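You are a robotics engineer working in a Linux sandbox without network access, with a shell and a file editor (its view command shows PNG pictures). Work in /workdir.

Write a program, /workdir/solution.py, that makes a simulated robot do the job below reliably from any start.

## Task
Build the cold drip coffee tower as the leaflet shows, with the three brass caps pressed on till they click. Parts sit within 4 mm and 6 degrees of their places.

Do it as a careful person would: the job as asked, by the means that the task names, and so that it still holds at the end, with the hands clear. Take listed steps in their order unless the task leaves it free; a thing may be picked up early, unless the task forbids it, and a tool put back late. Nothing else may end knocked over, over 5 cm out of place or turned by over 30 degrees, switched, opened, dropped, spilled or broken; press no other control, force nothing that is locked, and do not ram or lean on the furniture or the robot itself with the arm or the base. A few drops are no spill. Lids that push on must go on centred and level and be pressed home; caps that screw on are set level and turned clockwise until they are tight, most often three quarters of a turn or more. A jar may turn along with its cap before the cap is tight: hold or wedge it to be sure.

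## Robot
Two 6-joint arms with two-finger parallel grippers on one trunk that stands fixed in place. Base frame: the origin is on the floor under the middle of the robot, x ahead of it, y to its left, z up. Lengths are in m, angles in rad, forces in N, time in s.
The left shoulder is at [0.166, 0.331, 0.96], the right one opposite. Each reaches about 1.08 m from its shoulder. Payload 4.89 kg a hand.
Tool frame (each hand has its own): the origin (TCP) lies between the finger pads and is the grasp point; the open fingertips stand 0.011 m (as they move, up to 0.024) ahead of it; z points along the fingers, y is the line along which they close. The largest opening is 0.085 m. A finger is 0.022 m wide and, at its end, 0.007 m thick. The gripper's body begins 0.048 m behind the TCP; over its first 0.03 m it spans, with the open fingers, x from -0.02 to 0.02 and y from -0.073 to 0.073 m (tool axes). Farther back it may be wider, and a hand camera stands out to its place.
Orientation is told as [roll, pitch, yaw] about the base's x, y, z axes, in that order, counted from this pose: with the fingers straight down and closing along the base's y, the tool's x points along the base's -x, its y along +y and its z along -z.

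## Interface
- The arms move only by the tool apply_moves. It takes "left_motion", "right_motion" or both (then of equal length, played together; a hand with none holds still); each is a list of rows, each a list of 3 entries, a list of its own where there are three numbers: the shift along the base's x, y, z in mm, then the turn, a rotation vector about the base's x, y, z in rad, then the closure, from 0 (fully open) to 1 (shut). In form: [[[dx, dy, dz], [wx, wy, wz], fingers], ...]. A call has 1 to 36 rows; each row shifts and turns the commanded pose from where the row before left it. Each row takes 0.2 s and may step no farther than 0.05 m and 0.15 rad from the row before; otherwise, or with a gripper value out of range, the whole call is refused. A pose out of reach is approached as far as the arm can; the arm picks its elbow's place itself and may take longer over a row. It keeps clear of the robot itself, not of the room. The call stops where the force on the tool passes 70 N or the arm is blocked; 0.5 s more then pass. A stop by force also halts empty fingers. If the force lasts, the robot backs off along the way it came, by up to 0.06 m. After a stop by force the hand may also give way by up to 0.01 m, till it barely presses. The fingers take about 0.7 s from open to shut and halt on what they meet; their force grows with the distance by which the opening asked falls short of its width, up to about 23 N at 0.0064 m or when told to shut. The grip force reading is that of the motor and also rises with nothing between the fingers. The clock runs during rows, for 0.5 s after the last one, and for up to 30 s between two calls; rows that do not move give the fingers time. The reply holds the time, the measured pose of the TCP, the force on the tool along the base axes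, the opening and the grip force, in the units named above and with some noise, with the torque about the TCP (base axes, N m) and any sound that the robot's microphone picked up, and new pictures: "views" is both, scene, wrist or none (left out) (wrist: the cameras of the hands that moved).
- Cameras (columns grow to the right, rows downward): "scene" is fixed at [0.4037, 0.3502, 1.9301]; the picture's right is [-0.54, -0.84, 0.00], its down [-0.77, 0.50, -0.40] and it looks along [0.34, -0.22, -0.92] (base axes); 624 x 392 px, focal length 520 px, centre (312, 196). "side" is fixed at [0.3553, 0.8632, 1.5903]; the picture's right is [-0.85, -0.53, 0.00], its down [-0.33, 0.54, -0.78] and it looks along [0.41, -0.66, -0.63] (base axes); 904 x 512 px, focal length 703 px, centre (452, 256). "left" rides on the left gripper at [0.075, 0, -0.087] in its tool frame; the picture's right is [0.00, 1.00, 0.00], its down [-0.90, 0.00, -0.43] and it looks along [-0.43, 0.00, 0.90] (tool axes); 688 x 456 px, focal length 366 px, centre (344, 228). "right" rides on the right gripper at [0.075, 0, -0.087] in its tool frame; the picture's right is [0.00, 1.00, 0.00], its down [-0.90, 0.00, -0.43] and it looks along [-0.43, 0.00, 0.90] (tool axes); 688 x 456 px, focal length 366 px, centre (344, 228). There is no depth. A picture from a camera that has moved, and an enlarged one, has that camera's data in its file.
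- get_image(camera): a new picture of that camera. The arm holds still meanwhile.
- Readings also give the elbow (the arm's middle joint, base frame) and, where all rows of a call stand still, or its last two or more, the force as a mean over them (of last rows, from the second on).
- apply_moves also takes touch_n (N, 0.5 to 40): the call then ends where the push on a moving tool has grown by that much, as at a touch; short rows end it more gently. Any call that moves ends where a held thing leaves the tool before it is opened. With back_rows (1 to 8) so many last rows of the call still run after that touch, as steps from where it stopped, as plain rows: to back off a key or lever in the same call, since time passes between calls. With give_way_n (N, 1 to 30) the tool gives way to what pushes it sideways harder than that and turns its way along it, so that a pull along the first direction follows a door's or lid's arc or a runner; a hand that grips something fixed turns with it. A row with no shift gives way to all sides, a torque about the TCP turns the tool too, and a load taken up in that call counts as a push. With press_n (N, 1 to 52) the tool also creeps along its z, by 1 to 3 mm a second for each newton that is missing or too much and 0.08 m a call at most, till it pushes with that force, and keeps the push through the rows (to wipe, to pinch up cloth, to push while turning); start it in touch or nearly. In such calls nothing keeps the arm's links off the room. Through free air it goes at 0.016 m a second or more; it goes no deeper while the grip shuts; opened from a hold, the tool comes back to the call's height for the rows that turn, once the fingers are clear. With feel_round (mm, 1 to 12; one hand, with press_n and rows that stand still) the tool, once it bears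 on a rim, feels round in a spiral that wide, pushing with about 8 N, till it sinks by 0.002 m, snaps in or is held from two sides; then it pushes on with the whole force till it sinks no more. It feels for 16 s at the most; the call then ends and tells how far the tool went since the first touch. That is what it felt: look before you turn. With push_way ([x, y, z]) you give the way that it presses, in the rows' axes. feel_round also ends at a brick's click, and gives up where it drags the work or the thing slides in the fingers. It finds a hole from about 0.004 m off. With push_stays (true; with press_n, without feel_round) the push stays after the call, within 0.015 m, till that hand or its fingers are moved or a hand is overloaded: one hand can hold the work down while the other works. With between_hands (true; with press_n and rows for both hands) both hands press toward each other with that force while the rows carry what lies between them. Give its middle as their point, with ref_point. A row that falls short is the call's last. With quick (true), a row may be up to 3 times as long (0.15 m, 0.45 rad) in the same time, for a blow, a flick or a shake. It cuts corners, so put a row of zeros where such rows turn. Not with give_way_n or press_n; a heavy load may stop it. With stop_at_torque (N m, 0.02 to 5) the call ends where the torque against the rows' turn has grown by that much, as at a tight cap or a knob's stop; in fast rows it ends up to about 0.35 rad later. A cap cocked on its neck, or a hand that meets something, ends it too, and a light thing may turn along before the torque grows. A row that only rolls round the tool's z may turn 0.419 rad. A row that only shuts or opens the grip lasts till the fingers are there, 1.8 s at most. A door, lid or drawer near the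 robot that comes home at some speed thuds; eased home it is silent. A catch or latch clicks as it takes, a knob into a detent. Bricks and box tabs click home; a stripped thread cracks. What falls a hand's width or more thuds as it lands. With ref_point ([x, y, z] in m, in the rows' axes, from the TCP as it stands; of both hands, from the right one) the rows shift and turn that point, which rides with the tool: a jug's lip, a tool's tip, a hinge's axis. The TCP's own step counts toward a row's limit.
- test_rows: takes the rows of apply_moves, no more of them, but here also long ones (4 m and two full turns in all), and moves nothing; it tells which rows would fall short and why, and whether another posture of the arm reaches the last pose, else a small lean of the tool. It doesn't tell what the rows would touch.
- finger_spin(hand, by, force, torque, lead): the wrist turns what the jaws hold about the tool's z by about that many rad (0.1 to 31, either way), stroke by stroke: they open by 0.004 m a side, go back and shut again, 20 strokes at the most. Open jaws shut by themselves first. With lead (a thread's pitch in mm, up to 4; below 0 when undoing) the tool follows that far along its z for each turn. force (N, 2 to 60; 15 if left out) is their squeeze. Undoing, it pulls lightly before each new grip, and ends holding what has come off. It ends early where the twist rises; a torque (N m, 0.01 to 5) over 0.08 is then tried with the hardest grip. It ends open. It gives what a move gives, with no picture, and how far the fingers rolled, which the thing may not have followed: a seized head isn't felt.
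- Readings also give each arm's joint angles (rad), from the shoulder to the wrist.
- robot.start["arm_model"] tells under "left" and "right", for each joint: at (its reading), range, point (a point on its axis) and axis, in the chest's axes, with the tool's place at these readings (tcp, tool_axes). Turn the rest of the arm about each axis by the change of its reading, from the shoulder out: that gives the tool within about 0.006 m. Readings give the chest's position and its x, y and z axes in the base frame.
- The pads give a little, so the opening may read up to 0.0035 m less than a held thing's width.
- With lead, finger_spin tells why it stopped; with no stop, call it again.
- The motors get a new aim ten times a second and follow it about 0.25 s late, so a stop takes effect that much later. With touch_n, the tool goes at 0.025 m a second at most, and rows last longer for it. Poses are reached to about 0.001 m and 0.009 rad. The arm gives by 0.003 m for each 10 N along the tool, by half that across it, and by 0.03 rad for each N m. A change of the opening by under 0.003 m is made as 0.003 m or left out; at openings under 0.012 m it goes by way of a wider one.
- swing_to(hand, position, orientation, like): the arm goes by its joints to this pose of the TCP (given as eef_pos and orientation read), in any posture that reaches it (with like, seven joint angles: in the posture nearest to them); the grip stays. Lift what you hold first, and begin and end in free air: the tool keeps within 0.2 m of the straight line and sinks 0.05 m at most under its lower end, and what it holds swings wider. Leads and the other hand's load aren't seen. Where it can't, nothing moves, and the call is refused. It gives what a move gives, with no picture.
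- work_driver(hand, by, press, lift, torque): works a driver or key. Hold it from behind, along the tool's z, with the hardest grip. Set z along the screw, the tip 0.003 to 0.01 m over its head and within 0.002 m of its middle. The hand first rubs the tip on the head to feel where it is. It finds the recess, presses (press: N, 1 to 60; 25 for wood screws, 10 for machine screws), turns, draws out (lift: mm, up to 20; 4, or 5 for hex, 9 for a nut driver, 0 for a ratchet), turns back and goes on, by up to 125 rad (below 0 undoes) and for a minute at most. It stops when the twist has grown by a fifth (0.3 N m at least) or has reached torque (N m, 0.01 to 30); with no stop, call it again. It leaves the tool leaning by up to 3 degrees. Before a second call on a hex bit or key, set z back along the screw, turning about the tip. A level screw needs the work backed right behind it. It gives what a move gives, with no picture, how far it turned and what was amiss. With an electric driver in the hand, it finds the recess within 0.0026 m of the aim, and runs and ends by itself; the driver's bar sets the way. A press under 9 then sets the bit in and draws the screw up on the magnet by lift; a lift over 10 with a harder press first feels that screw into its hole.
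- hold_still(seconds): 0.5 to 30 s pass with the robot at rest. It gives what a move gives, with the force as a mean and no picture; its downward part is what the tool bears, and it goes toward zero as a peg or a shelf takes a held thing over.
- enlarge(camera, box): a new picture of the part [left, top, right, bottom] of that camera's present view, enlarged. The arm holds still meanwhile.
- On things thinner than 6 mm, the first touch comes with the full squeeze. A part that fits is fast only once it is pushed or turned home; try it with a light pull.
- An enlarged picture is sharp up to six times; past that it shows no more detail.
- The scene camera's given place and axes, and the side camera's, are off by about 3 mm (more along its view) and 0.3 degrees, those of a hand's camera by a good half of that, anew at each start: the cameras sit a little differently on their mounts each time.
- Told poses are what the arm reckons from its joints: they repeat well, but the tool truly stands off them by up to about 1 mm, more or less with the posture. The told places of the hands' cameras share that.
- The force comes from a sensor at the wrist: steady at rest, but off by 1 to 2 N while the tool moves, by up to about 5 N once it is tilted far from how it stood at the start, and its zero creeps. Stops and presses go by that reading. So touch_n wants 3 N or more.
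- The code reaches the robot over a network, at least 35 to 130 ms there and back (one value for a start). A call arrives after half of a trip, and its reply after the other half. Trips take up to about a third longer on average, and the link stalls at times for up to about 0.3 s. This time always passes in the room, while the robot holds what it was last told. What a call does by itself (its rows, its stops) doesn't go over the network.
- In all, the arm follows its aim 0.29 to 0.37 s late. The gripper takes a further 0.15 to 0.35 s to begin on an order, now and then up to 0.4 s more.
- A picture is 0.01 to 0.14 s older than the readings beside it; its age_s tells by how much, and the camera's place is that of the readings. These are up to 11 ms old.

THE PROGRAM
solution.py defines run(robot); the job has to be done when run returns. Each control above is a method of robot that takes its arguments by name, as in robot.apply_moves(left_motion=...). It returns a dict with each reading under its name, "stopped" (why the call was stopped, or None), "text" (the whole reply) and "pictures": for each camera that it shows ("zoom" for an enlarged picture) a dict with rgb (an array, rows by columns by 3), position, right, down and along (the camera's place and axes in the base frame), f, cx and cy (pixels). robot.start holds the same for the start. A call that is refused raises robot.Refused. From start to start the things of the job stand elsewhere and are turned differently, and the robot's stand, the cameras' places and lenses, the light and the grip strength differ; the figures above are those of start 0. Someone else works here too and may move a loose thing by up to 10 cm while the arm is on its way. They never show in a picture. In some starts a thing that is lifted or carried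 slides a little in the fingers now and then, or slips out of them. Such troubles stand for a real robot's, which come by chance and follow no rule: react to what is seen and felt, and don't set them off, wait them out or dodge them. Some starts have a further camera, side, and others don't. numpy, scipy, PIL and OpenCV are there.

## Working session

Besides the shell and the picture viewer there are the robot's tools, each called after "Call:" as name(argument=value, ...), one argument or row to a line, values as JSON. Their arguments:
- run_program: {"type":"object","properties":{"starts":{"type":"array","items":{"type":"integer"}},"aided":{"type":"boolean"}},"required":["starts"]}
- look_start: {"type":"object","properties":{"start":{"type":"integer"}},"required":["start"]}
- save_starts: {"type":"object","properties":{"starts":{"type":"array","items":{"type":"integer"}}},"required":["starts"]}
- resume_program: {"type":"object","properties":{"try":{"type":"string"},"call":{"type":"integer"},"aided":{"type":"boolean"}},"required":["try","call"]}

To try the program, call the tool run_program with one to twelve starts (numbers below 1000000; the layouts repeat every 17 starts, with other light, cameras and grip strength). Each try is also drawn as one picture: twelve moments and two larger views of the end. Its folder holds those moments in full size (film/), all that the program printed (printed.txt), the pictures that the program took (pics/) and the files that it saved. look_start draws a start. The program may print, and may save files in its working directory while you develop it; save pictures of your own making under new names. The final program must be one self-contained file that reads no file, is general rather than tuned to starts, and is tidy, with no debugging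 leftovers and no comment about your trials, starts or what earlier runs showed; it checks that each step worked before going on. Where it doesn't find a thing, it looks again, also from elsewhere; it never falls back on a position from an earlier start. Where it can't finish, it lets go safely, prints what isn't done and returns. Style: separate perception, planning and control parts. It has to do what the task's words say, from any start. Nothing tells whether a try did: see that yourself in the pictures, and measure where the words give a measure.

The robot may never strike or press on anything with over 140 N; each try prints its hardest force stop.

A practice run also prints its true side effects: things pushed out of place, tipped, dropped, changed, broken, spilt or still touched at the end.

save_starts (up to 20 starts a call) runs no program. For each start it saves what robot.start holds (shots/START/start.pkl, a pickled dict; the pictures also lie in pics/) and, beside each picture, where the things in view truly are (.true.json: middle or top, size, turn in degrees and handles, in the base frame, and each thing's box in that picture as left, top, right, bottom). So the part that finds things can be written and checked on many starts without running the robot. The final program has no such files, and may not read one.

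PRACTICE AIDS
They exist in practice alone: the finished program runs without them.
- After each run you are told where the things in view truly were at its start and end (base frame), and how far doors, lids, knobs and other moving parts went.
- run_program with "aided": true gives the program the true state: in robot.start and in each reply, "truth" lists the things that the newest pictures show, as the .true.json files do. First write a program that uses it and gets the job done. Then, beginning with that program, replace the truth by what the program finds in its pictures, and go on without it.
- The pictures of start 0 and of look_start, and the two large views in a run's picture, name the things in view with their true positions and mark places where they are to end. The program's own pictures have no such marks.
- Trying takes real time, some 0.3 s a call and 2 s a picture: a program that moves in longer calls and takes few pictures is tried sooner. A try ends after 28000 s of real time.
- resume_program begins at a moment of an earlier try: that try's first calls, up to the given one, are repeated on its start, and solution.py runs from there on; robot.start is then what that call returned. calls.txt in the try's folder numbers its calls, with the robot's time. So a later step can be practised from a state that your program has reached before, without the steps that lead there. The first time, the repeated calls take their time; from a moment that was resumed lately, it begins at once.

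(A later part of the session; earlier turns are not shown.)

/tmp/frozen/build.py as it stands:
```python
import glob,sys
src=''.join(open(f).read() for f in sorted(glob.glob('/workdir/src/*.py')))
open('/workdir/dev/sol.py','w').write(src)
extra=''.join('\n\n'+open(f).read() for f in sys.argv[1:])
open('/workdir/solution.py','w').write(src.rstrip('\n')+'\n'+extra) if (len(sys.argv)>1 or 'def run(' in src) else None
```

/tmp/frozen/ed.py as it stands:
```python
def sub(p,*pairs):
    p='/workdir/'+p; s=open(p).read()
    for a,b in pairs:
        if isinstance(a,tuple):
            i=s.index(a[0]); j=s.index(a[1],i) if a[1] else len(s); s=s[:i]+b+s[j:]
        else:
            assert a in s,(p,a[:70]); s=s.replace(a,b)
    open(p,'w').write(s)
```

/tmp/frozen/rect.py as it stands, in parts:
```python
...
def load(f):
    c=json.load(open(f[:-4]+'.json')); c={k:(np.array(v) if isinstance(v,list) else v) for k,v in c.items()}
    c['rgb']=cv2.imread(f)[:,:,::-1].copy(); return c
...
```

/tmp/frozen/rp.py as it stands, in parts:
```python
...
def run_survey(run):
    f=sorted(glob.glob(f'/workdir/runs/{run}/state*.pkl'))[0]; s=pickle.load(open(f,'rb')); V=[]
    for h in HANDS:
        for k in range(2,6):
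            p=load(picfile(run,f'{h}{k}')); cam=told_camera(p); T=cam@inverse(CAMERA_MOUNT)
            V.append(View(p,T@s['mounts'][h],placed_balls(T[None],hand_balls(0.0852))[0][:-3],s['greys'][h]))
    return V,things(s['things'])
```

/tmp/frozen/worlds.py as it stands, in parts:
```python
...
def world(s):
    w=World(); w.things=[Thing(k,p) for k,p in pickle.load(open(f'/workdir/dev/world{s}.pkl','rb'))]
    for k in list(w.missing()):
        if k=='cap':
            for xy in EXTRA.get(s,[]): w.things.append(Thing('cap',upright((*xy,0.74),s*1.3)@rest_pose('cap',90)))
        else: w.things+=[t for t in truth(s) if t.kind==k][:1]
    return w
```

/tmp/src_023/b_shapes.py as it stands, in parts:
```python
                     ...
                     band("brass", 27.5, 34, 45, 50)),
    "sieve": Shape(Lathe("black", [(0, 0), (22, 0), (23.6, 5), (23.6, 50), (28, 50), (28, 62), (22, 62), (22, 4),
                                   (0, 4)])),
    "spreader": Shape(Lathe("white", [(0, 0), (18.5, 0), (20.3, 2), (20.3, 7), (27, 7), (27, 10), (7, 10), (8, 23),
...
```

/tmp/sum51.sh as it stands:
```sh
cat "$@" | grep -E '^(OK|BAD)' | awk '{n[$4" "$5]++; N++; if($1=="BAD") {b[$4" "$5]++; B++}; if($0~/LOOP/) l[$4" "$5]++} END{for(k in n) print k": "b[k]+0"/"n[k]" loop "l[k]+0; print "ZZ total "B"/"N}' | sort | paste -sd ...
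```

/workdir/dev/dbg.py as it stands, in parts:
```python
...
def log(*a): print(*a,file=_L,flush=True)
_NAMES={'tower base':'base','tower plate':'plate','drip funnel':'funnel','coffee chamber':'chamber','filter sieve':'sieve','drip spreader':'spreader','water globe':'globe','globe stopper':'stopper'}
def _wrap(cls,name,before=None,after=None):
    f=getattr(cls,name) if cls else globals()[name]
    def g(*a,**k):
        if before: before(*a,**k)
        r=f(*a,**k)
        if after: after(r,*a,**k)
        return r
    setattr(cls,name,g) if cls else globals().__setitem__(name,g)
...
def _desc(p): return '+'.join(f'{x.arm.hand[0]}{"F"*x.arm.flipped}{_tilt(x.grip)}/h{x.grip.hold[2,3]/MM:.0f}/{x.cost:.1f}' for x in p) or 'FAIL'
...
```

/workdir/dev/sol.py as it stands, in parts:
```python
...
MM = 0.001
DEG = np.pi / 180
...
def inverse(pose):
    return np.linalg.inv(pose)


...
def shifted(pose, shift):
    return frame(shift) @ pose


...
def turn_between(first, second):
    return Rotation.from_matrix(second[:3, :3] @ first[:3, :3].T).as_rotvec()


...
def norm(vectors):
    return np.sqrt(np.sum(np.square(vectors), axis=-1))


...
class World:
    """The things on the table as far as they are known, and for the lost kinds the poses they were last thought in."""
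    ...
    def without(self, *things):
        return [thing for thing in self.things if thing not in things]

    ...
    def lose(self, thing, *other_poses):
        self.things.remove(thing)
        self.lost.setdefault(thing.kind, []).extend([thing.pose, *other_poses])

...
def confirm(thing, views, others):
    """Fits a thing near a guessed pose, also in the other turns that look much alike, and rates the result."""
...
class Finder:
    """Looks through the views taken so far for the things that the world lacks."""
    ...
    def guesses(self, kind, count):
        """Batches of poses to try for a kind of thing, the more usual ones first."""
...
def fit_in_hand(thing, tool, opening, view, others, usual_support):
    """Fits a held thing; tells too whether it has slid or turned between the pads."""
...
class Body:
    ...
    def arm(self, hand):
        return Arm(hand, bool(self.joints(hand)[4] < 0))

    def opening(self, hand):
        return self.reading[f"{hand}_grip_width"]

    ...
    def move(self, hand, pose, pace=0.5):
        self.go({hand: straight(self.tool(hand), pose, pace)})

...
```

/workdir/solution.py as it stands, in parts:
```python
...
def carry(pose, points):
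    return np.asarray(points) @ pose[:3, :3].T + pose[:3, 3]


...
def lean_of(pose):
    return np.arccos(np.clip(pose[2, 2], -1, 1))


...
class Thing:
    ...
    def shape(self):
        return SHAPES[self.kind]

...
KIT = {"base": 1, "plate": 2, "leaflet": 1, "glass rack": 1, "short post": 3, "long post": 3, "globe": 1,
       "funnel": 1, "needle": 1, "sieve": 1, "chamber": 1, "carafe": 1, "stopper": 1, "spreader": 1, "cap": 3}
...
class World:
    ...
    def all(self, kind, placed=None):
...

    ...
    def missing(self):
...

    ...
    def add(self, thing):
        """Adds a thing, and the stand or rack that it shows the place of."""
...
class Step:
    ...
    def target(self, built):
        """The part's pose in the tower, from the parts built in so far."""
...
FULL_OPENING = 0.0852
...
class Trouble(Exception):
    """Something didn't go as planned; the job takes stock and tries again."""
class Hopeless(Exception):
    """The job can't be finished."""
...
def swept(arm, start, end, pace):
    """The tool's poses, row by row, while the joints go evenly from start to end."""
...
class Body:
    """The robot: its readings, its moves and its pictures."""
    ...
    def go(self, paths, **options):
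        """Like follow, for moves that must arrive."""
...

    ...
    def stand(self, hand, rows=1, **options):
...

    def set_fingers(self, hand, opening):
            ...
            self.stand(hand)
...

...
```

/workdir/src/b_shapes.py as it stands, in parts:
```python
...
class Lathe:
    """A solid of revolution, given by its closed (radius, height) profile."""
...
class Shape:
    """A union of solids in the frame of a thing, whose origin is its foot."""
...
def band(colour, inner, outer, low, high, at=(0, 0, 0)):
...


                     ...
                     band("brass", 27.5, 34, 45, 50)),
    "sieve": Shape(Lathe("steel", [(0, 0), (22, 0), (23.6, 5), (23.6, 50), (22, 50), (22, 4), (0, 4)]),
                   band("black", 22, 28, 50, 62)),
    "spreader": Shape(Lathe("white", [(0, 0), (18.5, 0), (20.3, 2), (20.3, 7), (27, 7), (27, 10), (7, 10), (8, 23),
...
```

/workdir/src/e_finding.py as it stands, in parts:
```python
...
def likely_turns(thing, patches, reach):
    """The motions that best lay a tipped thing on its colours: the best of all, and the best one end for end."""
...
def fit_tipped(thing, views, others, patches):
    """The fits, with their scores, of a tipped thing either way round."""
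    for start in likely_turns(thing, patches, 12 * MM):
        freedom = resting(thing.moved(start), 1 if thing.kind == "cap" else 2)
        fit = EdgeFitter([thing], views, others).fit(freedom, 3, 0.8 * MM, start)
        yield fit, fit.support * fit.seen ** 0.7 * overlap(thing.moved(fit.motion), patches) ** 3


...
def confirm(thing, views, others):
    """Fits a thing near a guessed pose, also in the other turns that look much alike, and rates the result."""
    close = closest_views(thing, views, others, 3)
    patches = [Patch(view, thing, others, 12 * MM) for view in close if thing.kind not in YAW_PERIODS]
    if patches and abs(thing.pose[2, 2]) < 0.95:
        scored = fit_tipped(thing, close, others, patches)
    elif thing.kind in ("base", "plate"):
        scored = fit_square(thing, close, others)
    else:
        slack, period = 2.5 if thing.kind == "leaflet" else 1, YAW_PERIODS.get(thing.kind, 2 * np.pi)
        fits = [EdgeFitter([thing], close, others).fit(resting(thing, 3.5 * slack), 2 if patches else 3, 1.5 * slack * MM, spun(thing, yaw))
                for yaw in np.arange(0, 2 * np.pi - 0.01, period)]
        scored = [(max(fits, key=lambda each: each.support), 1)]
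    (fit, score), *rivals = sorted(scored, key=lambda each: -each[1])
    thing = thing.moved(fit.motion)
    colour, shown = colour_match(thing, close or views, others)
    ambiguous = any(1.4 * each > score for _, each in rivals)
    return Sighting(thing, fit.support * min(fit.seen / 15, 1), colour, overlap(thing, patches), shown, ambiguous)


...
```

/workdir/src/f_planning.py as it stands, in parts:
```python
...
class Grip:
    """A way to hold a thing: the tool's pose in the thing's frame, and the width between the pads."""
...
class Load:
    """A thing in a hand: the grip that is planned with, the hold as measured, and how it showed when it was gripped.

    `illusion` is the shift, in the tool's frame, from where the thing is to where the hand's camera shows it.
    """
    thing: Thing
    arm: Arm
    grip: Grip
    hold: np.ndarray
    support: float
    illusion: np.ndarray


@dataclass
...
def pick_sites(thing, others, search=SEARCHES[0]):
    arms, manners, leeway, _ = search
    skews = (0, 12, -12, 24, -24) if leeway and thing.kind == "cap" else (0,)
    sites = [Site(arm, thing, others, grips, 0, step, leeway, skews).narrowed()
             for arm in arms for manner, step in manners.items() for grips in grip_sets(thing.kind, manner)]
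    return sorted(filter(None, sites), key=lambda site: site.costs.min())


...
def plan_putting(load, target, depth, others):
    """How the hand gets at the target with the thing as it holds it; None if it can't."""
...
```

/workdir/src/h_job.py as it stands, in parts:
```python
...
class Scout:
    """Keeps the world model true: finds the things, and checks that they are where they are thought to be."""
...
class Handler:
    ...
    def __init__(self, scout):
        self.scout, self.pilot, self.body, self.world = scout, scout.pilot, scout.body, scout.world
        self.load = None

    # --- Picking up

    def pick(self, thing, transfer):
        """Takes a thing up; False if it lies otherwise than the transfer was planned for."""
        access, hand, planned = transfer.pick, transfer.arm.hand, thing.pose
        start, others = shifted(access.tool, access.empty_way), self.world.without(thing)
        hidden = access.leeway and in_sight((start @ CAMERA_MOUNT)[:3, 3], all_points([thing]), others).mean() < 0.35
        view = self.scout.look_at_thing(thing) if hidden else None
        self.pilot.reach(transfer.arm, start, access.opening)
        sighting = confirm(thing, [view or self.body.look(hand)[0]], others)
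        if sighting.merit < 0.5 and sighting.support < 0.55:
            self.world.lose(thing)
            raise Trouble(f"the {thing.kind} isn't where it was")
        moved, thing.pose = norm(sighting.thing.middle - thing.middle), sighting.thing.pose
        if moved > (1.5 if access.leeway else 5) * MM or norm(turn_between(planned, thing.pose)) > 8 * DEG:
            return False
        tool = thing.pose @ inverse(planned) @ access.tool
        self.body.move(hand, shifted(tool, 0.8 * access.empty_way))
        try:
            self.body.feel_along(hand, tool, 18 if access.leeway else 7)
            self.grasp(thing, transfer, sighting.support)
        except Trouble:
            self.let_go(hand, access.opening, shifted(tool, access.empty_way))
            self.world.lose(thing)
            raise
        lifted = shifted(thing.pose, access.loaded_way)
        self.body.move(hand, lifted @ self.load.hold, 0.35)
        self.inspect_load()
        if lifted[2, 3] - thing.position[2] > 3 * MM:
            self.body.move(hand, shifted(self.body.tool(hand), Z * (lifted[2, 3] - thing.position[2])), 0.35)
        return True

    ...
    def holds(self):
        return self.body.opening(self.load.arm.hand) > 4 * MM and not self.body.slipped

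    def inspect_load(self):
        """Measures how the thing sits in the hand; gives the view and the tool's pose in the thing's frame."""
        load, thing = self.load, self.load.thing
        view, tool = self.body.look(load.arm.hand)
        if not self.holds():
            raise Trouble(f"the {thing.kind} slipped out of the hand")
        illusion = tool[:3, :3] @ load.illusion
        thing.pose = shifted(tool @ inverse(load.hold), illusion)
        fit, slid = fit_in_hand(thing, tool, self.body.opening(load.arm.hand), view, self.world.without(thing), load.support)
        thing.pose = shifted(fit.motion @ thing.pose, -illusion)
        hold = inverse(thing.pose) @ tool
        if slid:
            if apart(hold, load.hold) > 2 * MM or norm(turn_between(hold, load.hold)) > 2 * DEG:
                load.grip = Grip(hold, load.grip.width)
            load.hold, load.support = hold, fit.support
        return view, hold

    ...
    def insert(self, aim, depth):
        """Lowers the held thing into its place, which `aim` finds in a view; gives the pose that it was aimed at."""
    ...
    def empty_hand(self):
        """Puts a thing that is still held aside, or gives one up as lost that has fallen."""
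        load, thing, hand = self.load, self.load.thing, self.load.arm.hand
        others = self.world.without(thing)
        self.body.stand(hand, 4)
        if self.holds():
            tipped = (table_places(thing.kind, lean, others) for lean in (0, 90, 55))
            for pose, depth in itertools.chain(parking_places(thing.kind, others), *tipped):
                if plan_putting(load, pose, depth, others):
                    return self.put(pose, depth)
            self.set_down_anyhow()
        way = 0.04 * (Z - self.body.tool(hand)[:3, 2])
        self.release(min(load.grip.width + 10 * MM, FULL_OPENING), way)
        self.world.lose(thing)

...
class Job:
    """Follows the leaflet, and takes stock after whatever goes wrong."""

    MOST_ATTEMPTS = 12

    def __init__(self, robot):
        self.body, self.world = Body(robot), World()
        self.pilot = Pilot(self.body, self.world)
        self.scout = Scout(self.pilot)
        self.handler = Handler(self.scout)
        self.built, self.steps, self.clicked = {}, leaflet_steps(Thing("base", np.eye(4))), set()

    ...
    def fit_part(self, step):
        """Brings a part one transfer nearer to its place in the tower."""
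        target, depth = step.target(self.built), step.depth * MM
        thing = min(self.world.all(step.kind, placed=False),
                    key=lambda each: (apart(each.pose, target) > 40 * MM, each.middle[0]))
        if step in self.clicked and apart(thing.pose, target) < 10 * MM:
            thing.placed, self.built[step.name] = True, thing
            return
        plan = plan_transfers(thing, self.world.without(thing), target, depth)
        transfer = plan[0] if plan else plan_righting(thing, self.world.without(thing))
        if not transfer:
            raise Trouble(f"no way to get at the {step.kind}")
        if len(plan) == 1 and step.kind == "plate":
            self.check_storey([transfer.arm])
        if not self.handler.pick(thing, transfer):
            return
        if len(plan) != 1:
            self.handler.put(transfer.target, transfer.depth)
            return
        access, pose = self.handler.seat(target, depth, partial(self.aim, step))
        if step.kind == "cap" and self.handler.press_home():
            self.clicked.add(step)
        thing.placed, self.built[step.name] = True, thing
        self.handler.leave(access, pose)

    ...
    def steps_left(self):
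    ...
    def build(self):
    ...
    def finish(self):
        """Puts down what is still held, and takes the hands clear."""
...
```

```bash
cd /workdir; python - <<'E'
import sys; sys.path.insert(0,'dev')
from ed import sub
sub('src/f_planning.py',('(0, 12, -12, 24, -24)','(0, 10, -10, 20, -20)'))
sub('src/h_job.py',
('''        self.load = None

    # --- Picking up''','''        self.load, self.replans = None, 0

    # --- Picking up'''),
(('''        moved, thing.pose = norm(''','''        self.body.move(hand, shifted(tool, 0.8'''),
'''        shift, thing.pose = sighting.thing.middle - thing.middle, sighting.thing.pose
        turned, fussy = norm(turn_between(planned, thing.pose)) / DEG, self.replans < 2
        if norm(shift) > (1.5 if access.leeway and fussy else 5) * MM or turned > (8 if fussy else 22):
            self.replans += 1
            return False
        self.replans = 0
        tool = thing.pose @ inverse(planned) @ access.tool if turned < 8 else shifted(access.tool, shift)
'''),
('''self.body.opening(self.load.arm.hand) > 4 * MM''','''self.body.opening(self.load.arm.hand) > 2.5 * MM'''),
('''        fit, slid = fit_in_hand(thing, tool, self.body.opening(load.arm.hand), view, self.world.without(thing), load.support)
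''','''        opening = self.body.opening(load.arm.hand)
        fit, slid = fit_in_hand(thing, tool, opening, view, self.world.without(thing), load.support)
'''),
('''                load.grip = Grip(hold, load.grip.width)
''','''                load.grip = Grip(hold, opening + 0.5 * MM)
'''),
('''        if not transfer:
            raise Trouble''','''        if not transfer:
            self.world.lose(thing)
            raise Trouble'''),
('MOST_ATTEMPTS = 12','MOST_ATTEMPTS = 18'))
E
cat /tmp/t41.out | cut -c1-200; cat /tmp/t23.out; sh /tmp/sum51.sh /tmp/t51c.out; grep -h "shut" runs/02[2-3]*/log.txt | awk '{print $3}' | sort -n | head -3; grep -h "left the tool" -A0 runs/023_start18/log.txt | head -1
```

```text
[[-0.124  0.971  0.204  0.5  ]
 [ 0.116 -0.19   0.975 -0.365]
 [ 0.985  0.145 -0.089  1.254]] [[-0.75  0.    1.6   0.2   0.55 -0.  ]]
[[-0.124  0.258  0.958  0.682]
 [ 0.116 -0.955  0.273 -0.535]
 [ 0.985  0.145  0.089  1.297]] [[-0.75  0.    1.6   0.2  -0.55  0.  ]]
60 rFE/8.6/lean68+l90/4.6/lean0 8.2s
    [[ 0.056  1.09   1.054  0.176 -1.719  0.062]] [[-0.48  -0.962]] 0.05 [-0.092  0.01   0.038] [-0.035  0.004  0.009] [ 0.674 -0.08   0.751] [ 0.    -0.    20.514]
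   route True True
   loaded [ 0.906 -0.268  0.768  0.865 -0.187  0.786  0.77  -0.201  0.817  0.659 -0.122  0.779] [ 0.     0.342 -0.94 ]
70 rFE/7.7/lean68+l90/4.6/lean0 8.5s
    [[ 0.069  1.099  1.037  0.164 -1.763  0.081]] [[-0.48  -1.354]] 0.05 [-0.091  0.013  0.038] [-0.035  0.005  0.009] [ 0.674 -0.08   0.751] [ 0.    -0.    20.514]
   route True True
   loaded [ 0.907 -0.267  0.768  0.866 -0.185  0.786  0.771 -0.201  0.817  0.659 -0.122  0.779] [ 0.     0.342 -0.94 ]
80 rFE/6.8/lean68+l90/4.6/lean0 8.3s
    [[ 0.081  1.108  1.017  0.15  -1.806  0.1  ]] [[-0.48  -1.615]] 0.05 [-0.091  0.016  0.038] [-0.034  0.006  0.009] [ 0.674 -0.08   0.751] [ 0.     0.    20.514]
   route True True
   loaded [ 0.907 -0.265  0.768  0.867 -0.184  0.786  0.771 -0.201  0.816  0.659 -0.122  0.779] [ 0.     0.342 -0.94 ]
90 rFE/6.3/lean68+l90/4.6/lean0 7.9s
    [[ 0.018  1.073  1.092  0.201 -1.588  0.007]] [[-0.48  -0.206]] 0.05 [-0.092  0.     0.038] [-0.035  0.     0.009] [ 0.674 -0.08   0.751] [ 0.     0.    20.514]
   route True True
   loaded [ 0.906 -0.274  0.768  0.864 -0.19   0.787  0.77  -0.201  0.819  0.659 -0.122  0.779] [ 0.     0.342 -0.94 ]
100 rFE/6.8/lean68+l90/4.6/lean0 8.4s
    [[-0.046  1.065  1.108  0.201 -1.368 -0.085]] [[-0.48  -1.578]] 0.05 [-0.091 -0.016  0.038] [-0.034 -0.006  0.009] [ 0.674 -0.08   0.751] [-0.     0.    20.514]
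   route True True
   loaded [ 0.907 -0.283  0.768  0.885 -0.272  0.775  0.811 -0.229  0.832  0.659 -0.122  0.779] [ 0.     0.342 -0.94 ]
110 rFE/7.7/lean68+l90/4.6/lean0 8.9s
    [[-0.033  1.065  1.109  0.205 -1.411 -0.067]] [[-0.48 -1.29]] 0.05 [-0.091 -0.013  0.038] [-0.035 -0.005  0.009] [ 0.674 -0.08   0.751] [-0.    -0.    20.514]
   route True True
   loaded [ 0.907 -0.281  0.768  0.884 -0.27   0.775  0.81  -0.229  0.831  0.659 -0.122  0.779] [ 0.     0.342 -0.94 ]
270 rFE/6.3/lean68+l90/4.6/lean0 7.8s
    [[ 0.018  1.073  1.092  0.201 -1.588  0.007]] [[-0.48  -0.206]] 0.05 [-0.092  0.     0.038] [-0.035  0.     0.009] [ 0.674 -0.08   0.751] [-0.    -0.    20.514]
   route True True
   loaded [ 0.906 -0.274  0.768  0.888 -0.292  0.777  0.81  -0.228  0.828  0.659 -0.122  0.779] [ 0.     0.342 -0.94 ]
0 [0.84 0.06] -89 36s upp:l0/2.2+l0/2.2 cap:l32/5.9
1 [0.84 0.14] -86 5s cap:r68/5.7 cap:rE/4.8+l90/4.8 glo:r22/2.3+l22/2.2
2 [0.81 0.  ] -175 21s cap:r88/4.2+l68/4.9
3 [0.85 0.08] -90 4s upp:l0/2.1+l0/2.2
4 [0.89 0.04] 7 4s 
5 [0.88 0.05] -82 5s spr:r12/5.6+l22/2.5 upp:l0/2.2+l8/3.3
6 [ 0.85 -0.04] -83 27s upp:l4/2.4+l8/3.4 cap:l96/4.1+l68/5.0 cap:FAIL[ 1.01 -0.09]>rE/4.7+l76/4.9
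7 [ 0.87 -0.07] -75 16s upp:l0/1.8+r0/2.3
8 [0.86 0.06] -90 7s upp:l0/2.2+l0/2.5
9 [0.89 0.03] -155 4s upp:l0/2.2+l8/3.1
10 [0.83 0.02] -90 5s upp:l0/2.2+l0/2.4 cap:l-76/5.6
11 [0.83 0.03] -165 4s cap:l90/4.0+l68/5.0 cap NONE
12 [0.86 0.02] -85 20s upp:l0/1.8+l4/2.6 cap:r68/5.6 cap:r92/6.3[ 0.86 -0.18]>rE/4.2+r90/4.7 needle NONE
13 [ 0.8  -0.02] -179 20s cap:r104/6.8[ 0.73 -0.16]>rE/4.1+l68/5.0 cap:rE/5.4+l76/4.7 sto:r20/6.4[ 1.04 -0.46]>r-20/7.5+r22/3.1
14 [0.87 0.04] -100 4s upp:l0/2.2+l0/2.8 cap:r76/5.6
15 [0.92 0.05] -1 6s upp:l0/2.2+l16/5.4 cap:r96/4.4+l68/5.2 glo:r22/2.3+l30/2.4
16 [0.86 0.09] -101 6s upp:l0/2.1+l0/2.1 cap:r90/5.6 sto:r-30/5.0+l22/3.1
ZZ total 13/86;cap 111: 0/2 loop 0;cap 143: 0/2 loop 0;cap 90: 0/8 loop 0;carafe 0: 0/4 loop 0;carafe 90: 0/2 loop 0;chamber 0: 0/1 loop 0;chamber 102: 0/3 loop 0;chamber 43: 0/1 loop 0;chamber 75: 0/1 loop 0;funnel 180:
 1/1 loop 0;funnel 48: 2/5 loop 0;globe 70: 0/3 loop 0;long_post 0: 0/1 loop 0;long_post 90: 4/17 loop 0;needle 86: 3/3 loop 0;short_post 0: 0/1 loop 0;short_post 90: 1/16 loop 0;sieve 0: 0/3 loop 0;sieve 180: 0/1 loop 0
;sieve 84: 1/2 loop 0;spreader 0: 0/2 loop 0;spreader 145: 1/3 loop 0;spreader 180: 0/1 loop 0;stopper 0: 0/2 loop 0;stopper 90: 0/1 loop 0
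15.5
15.5
15.5
    #142 t=370 {} | stopped in row 5 (right hand): the held thing left the tool {} F [-0.3, -1.0, -0.6] z 896.0
```

```bash
cd /workdir; python - <<'E'
import sys; sys.path.insert(0,'dev')
from ed import sub
sub('src/f_planning.py',
('''    support: float
    illusion: np.ndarray
''','''    support: float
    illusion: np.ndarray
    in_doubt: bool = False
'''))
sub('src/h_job.py',
('''        thing.pose = shifted(fit.motion @ thing.pose, -illusion)
''','''        thing.pose = shifted(fit.motion @ thing.pose, -illusion)
        load.in_doubt = fit.support < (0.3 if abs(opening - load.grip.width) < 5 * MM else 0.6) * load.support
        if load.in_doubt:
            raise Trouble(f"it doesn't show how the {thing.kind} sits in the hand")
'''),
('''                if plan_putting(load, pose, depth, others):''','''                if not load.in_doubt and plan_putting(load, pose, depth, others):'''))
E
cat > dev/drop.py <<'E'
# ---- practice harness: lets parts fall on purpose (never part of the final file)
_D=dict(rng=None,done=set(),step=None,looks=0,views=[],searching=False)
_P={'long post':.25,'short post':.25,'plate':.12,'cap':.4}
_DEP={'carafe':['funnel'],'chamber':['sieve','spreader'],'sieve':['spreader'],'globe':['stopper','needle'],'stopper':['needle']}
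_travel=Body.travel
def _drop_travel(self,arm,corners,pace):
    j=_S['job']; st=_D['step']; load=j.handler.load
    if _D['rng'] is None: _D['rng']=np.random.default_rng(int(abs(np.asarray(self.robot.start['pictures']['scene']['position']).sum())*1e4))
    rng=_D['rng']
    if not load or load.arm.hand!=arm.hand or st is None or st.name in _D['done'] or load.thing.kind!=st.kind: return _travel(self,arm,corners,pace)
    _D['done'].add(st.name)
    if rng.random()>_P.get(st.kind,.65): return _travel(self,arm,corners,pace)
    path=sum([swept(arm,a,b,pace) for a,b in zip(corners,corners[1:])],[])
    k=min(int(rng.integers(3,10) if rng.random()<.5 else rng.integers(3,max(len(path),4))),len(path)); h=arm.hand
    self.go({h:path[:k]})
    p=self.tool(h)@inverse(load.hold); log('  DROP',st.name,'row',k,len(path),carry(p,load.thing.shape.middle)/MM,'lean %.0f'%(lean_of(p)/DEG))
    self.set_fingers(h,min(load.grip.width+14*MM,FULL_OPENING)); self.stand(h,2); self.set_fingers(h,0); self.slipped=True
    raise Trouble('harness drop')
Body.travel=_drop_travel
_wrap(Job,'fit_part',before=lambda self,step:_D.update(step=step))
def _vrec(v): return dict(name=v.picture.get('name'),camera=v.camera,blockers=v.blockers,grey=v.grey)
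def _truths(kinds):
    T=_S['truth']; T=T['things'] if isinstance(T,dict) else T or []
    return [t for t in T if _NAMES.get(t['name'],t['name']) in kinds]
_search=Scout.search
def _search2(self,views=(),far_views=()):
    if not self.world.lost: return _search(self,views,far_views)
    w=self.world; n=_S['n']; rec=dict(things=[(t.kind,t.pose) for t in w.things],lost=dict(w.lost),far=[_vrec(v) for v in far_views],views=[],truth=list(_truths(w.lost)),missing=w.missing())
    before=list(w.things); _D.update(looks=0,rec=rec,searching=True)
    try: _search(self,views,far_views)
    finally:
        _D['searching']=False; rec['found']=[(t.kind,t.pose) for t in w.things if t not in before]; pickle.dump(rec,open('search%03d.pkl'%n,'wb'))
        loose={(t['name'],tuple(t['centre']),t['tilt']) for t in rec['truth'] if all(norm(b.middle-t['centre'])>12*MM for b in before if b.kind==_NAMES.get(t['name'],t['name']))}
        log('  SEARCH',n,list(rec['missing']),'looks',_D['looks'],'found',[(k,Thing(k,p).middle/MM,round(lean_of(p)/DEG)) for k,p in rec['found']],'truth',[x[1:] for x in loose][:3])
Scout.search=_search2
def _looked(r,self,*a,**k):
    if _D['searching']:
        _D['looks']+=1
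        if r: _D['rec']['views'].append(_vrec(r)); _D['rec']['truth']+=_truths(self.world.lost)
        if _D['looks']>9: raise Hopeless('not found')
_wrap(Pilot,'look_at',after=_looked)
def _noway(r,th,others):
    if not r:
        st=_D['step']; j=_S['job']; _D['noway']=_D.get('noway',0)+1
        pickle.dump(dict(kind=th.kind,pose=th.pose,others=[(t.kind,t.pose) for t in others],target=st.target(j.built),depth=st.depth*MM),open('noway%03d.pkl'%_S['n'],'wb'))
        th.placed=True; raise Hopeless('no way')
    log('  righting',_desc([r]),'lean %.0f'%(lean_of(r.target)/DEG))
_wrap(None,'plan_righting',after=_noway)
Job.MOST_ATTEMPTS=9
def _harness(robot):
    job=Job(robot); job.clear_done=False; skipped=[]
    left=Job.steps_left; Job.steps_left=lambda self:[s for s in left(self) if s.name not in skipped]
    while True:
        try: job.build(); break
        except Hopeless as r:
            st=job.steps_left()[0] if job.steps_left() else None
            log('  GIVEUP',st and st.name,r); print('GIVEUP',st and st.name,r)
            if not st or 'post' in st.kind or st.kind=='plate' or len(skipped)>8: break
            for k,c in job.world.missing().items():
                KIT[k]-=c
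            job.world.lost.clear(); skipped+=[st.name]+_DEP.get(st.name,[])
            if any(not job.world.all(s.kind,False) for s in job.steps_left()): break
    job.finish()
_run=_harness
E
python dev/build.py dev/dbg.py dev/drop.py; python -c "import ast;ast.parse(open('solution.py').read())"; cat /tmp/t13.py
```

```text
import sys,time,io,contextlib; sys.path.insert(0,'/workdir/dev')
from data import *
np.set_printoptions(precision=3,suppress=True,linewidth=170)
for s in map(int,sys.argv[1:]):
    V,m=survey(s); T=truth(s); w=World(); F=Finder(w,V['left'][1:]+V['right'][1:],V['scene'][1:]); t0=time.time(); D=[]
    buf=io.StringIO()
    with contextlib.redirect_stdout(buf):
        for kind in KIT: D+=F.find(kind)
    low=[l for l in buf.getvalue().splitlines() if float(l.split()[-2])*float(l.split()[-1])**.5<0.5]
    err=[(t.kind,round(min([norm(t.position-o.position)/MM for o in w.all(t.kind)]+[999]),1)) for t in T]
    print(s,'%.0fs'%(time.time()-t0),w.missing(),[e for e in err if e[1]>2.5],[(d.thing.kind,d.thing.position,round(d.support,2),round(d.colour,2)) for d in D],low)
    pickle.dump([(t.kind,t.pose) for t in w.things],open(f'/workdir/dev/world{s}.pkl','wb'))
```

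```bash
cd /workdir; cat > /tmp/t63.py <<'E'
import sys,time; sys.path.insert(0,'/workdir/dev')
from rp import *
np.set_printoptions(precision=1,suppress=True,linewidth=170)
for run in sys.argv[1:]:
    V,T=run_survey(run); sv=[t for t in T if t.kind=='sieve'][0]; w=World([t for t in T if list(KIT).index(t.kind)<list(KIT).index('sieve')] if 0 else [t for t in T if t.kind not in('sieve','chamber','carafe','stopper','spreader','cap')])
    F=Finder(w,V,[]); out=[]
    for b in F.guesses('sieve',1):
        for p in b:
            s=confirm(Thing('sieve',p),V,w.things); out.append('%.0fmm m%.2f s%.2f c%.2f o%.2f'%(norm(s.thing.middle-sv.middle)/MM,s.merit,s.support,s.colour,s.overlap))
    print(run,' | '.join(out),flush=True)
E
OMP_NUM_THREADS=1 python /tmp/t63.py 023_start17 023_start18 023_start19 023_start20 023_start21 023_start22 023_start23 023_start24 023_start25 023_start26 023_start27 023_start28; grep "pre c.* sieve" runs/023*/log.txt | cut -c1-120 | head -4;  grep -A14 "left the tool" runs/023_start18/log.txt | cut -c1-150
```

```text
023_start17 1mm m2.01 s0.87 c0.94 o0.71 | 122mm m0.33 s0.18 c0.57 o0.72 | 86mm m0.45 s0.24 c0.64 o0.63
023_start18 212mm m0.32 s0.26 c0.27 o0.65 | 230mm m0.31 s0.23 c0.33 o0.72 | 170mm m0.33 s0.18 c0.61 o0.66
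023_start19 1mm m1.98 s0.89 c0.86 o0.64 | 6mm m0.70 s0.31 c0.90 o0.63 | 106mm m0.46 s0.21 c0.87 o0.73
023_start20 1mm m1.83 s0.85 c0.81 o0.71 | 216mm m0.36 s0.23 c0.43 o0.67 | 335mm m0.45 s0.24 c0.60 o0.62
023_start21 309mm m0.33 s0.20 c0.47 o0.76 | 124mm m0.33 s0.15 c0.79 o0.69 | 126mm m0.38 s0.17 c0.87 o0.64
023_start22 126mm m0.33 s0.15 c0.89 o0.68 | 1mm m1.93 s0.87 c0.86 o0.68 | 149mm m0.42 s0.21 c0.74 o0.66
023_start23 1mm m2.05 s0.92 c0.88 o0.72 | 407mm m0.38 s0.19 c0.69 o0.68 | 543mm m0.43 s0.23 c0.64 o0.59
023_start24 1mm m1.91 s0.84 c0.91 o0.64 | 103mm m0.32 s0.19 c0.49 o0.64 | 110mm m0.29 s0.20 c0.37 o0.65
023_start25 24mm m0.36 s0.16 c0.84 o0.71 | 27mm m0.42 s0.19 c0.84 o0.71 | 48mm m0.30 s0.14 c0.83 o0.58
023_start26 1mm m1.89 s0.83 c0.91 o0.69 | 123mm m0.32 s0.20 c0.46 o0.65 | 265mm m0.30 s0.18 c0.50 o0.77
023_start27 1mm m2.04 s0.89 c0.92 o0.71 | 147mm m0.34 s0.24 c0.34 o0.67 | 399mm m0.30 s0.17 c0.57 o0.62
023_start28 1mm m2.09 s0.91 c0.93 o0.75 | 7mm m0.79 s0.35 c0.90 o0.70 | 159mm m0.30 s0.17 c0.51 o0.66
runs/023_start17/log.txt:      pre c0.91 right11 sieve 1 d [-0.4 -0.1  0. ] w0.0 sup 0.88 n 0 lean 0.0 
runs/023_start18/log.txt:      pre c0.89 right21 sieve 1 d [0.6 0.8 0. ] w0.0 sup 0.90 n 0 lean 0.0 
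runs/023_start19/log.txt:      pre c0.85 right22 sieve 1 d [-0.5  0.4  0. ] w0.0 sup 0.83 n 0 lean 0.0 
runs/023_start20/log.txt:      pre c0.83 left32 sieve 1 d [-0.7 -0.2  0. ] w0.0 sup 0.83 n 0 lean 0.0 
    #142 t=370 {} | stopped in row 5 (right hand): the held thing left the tool {} F [-0.3, -1.0, -0.6] z 896.0
  !! #142 the right hand didn't arrive (stopped in row 5 (right hand): the held thing left the tool; the commanded pose is now the measured one)
  look [838.6 135.6 762.3] 104 ('left27', array([634. , 254.4, 929.1])) {'sieve': 1}
      verify left27 base 1 d [0.5 0.4 0. ] w0.0 sup 0.77 n 131 lean 0.0 
  look [ 998.9 -241.1  752. ] 36 ('right24', array([ 752.5, -240.9,  842.6])) {'sieve': 1}
      sight sieve [1028.9 -305.2  765.4] lean 84 yaw -5 sup 0.54 col 0.82 ov 0.61 
      sight sieve [ 984.1 -306.8  766.3] lean 84 yaw -27 sup 0.32 col 0.81 ov 0.65 
  look [1029.  -302.7  766.8] 55 ('right25', array([ 994.3, -243. ,  956.3])) {'sieve': 1}
      sight sieve [ 996.1 -302.1  766.3] lean 84 yaw -10 sup 0.42 col 0.65 ov 0.54 
      sight sieve [1093.6 -618.9  771. ] lean 0 yaw 0 sup 0.35 col 0.85 ov 0.72 
  look [ 996.4 -299.7  767.6] 55 ('right26', array([1029.6, -359.8,  957.1])) {'sieve': 1}
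      sight sieve [ 973.6 -348.1  766.2] lean 84 yaw 163 sup 0.28 col 0.98 ov 0.70 
      sight sieve [ 979.3 -298.8  771. ] lean 0 yaw 0 sup 0.46 col 0.52 ov 0.67 
  look [ 977.9 -296.4  771. ] 55 ('right27', array([ 895.3, -154.1,  887.4])) {'sieve': 1}
  look [1084.3  -65.7  752. ] 14 ('left28', array([ 915.5,   33.5, 1004.6])) {'sieve': 1}
  look [1080.   -72.7  752. ] 11 ('left29', array([ 910.9,   27.2, 1003.9])) {'sieve': 1}
```

```bash
cd /workdir; python - <<'E'
import sys; sys.path.insert(0,'dev')
from ed import sub
sub('src/b_shapes.py',
('''    "sieve": Shape(Lathe("steel", [(0, 0), (22, 0), (23.6, 5), (23.6, 50), (22, 50), (22, 4), (0, 4)]),
                   band("black", 22, 28, 50, 62)),''',
'''    "sieve": Shape(Lathe("black", [(0, 0), (22, 0), (23.6, 5), (23.6, 50), (28, 50), (28, 62), (22, 62), (22, 4),
                                   (0, 4)])),'''))
sub('src/e_finding.py',
('''    for start in likely_turns(thing, patches, 12 * MM):''','''    for start in likely_turns(thing, patches, 12 * MM) + [np.eye(4)]:'''),
('''    ambiguous = any(1.4 * each > score for _, each in rivals)''',
'''    ambiguous = any(1.4 * each > score and norm(turn_between(fit.motion, rival.motion)) > 30 * DEG
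                    for rival, each in rivals)'''))
E
python dev/build.py dev/dbg.py dev/drop.py; sh /tmp/sum51.sh /tmp/t51c.out; pgrep -f t51.py; (OMP_NUM_THREADS=1 python /tmp/t51.py 0 2 4 6 > /tmp/t51d.out 2>&1 &)
```

```text
ZZ total 17/115;cap 0: 0/2 loop 0;cap 111: 0/2 loop 0;cap 143: 0/3 loop 0;cap 90: 0/14 loop 0;carafe 0: 0/5 loop 0;carafe 180: 0/1 loop 0;carafe 90: 0/3 loop 0;chamber 0: 0/1 loop 0;chamber 102: 0/3 loop 0;chamber 43: 0/
1 loop 0;chamber 75: 0/1 loop 0;funnel 180: 1/1 loop 0;funnel 48: 3/8 loop 0;globe 70: 0/6 loop 0;long_post 0: 0/1 loop 0;long_post 90: 5/21 loop 0;needle 180: 0/1 loop 0;needle 86: 5/5 loop 0;short_post 0: 0/1 loop 0;sh
ort_post 90: 1/17 loop 0;sieve 0: 0/3 loop 0;sieve 180: 0/1 loop 0;sieve 84: 1/2 loop 0;spreader 0: 0/2 loop 0;spreader 145: 1/3 loop 0;spreader 180: 0/1 loop 0;stopper 0: 0/4 loop 0;stopper 90: 0/2 loop 0
8294
```

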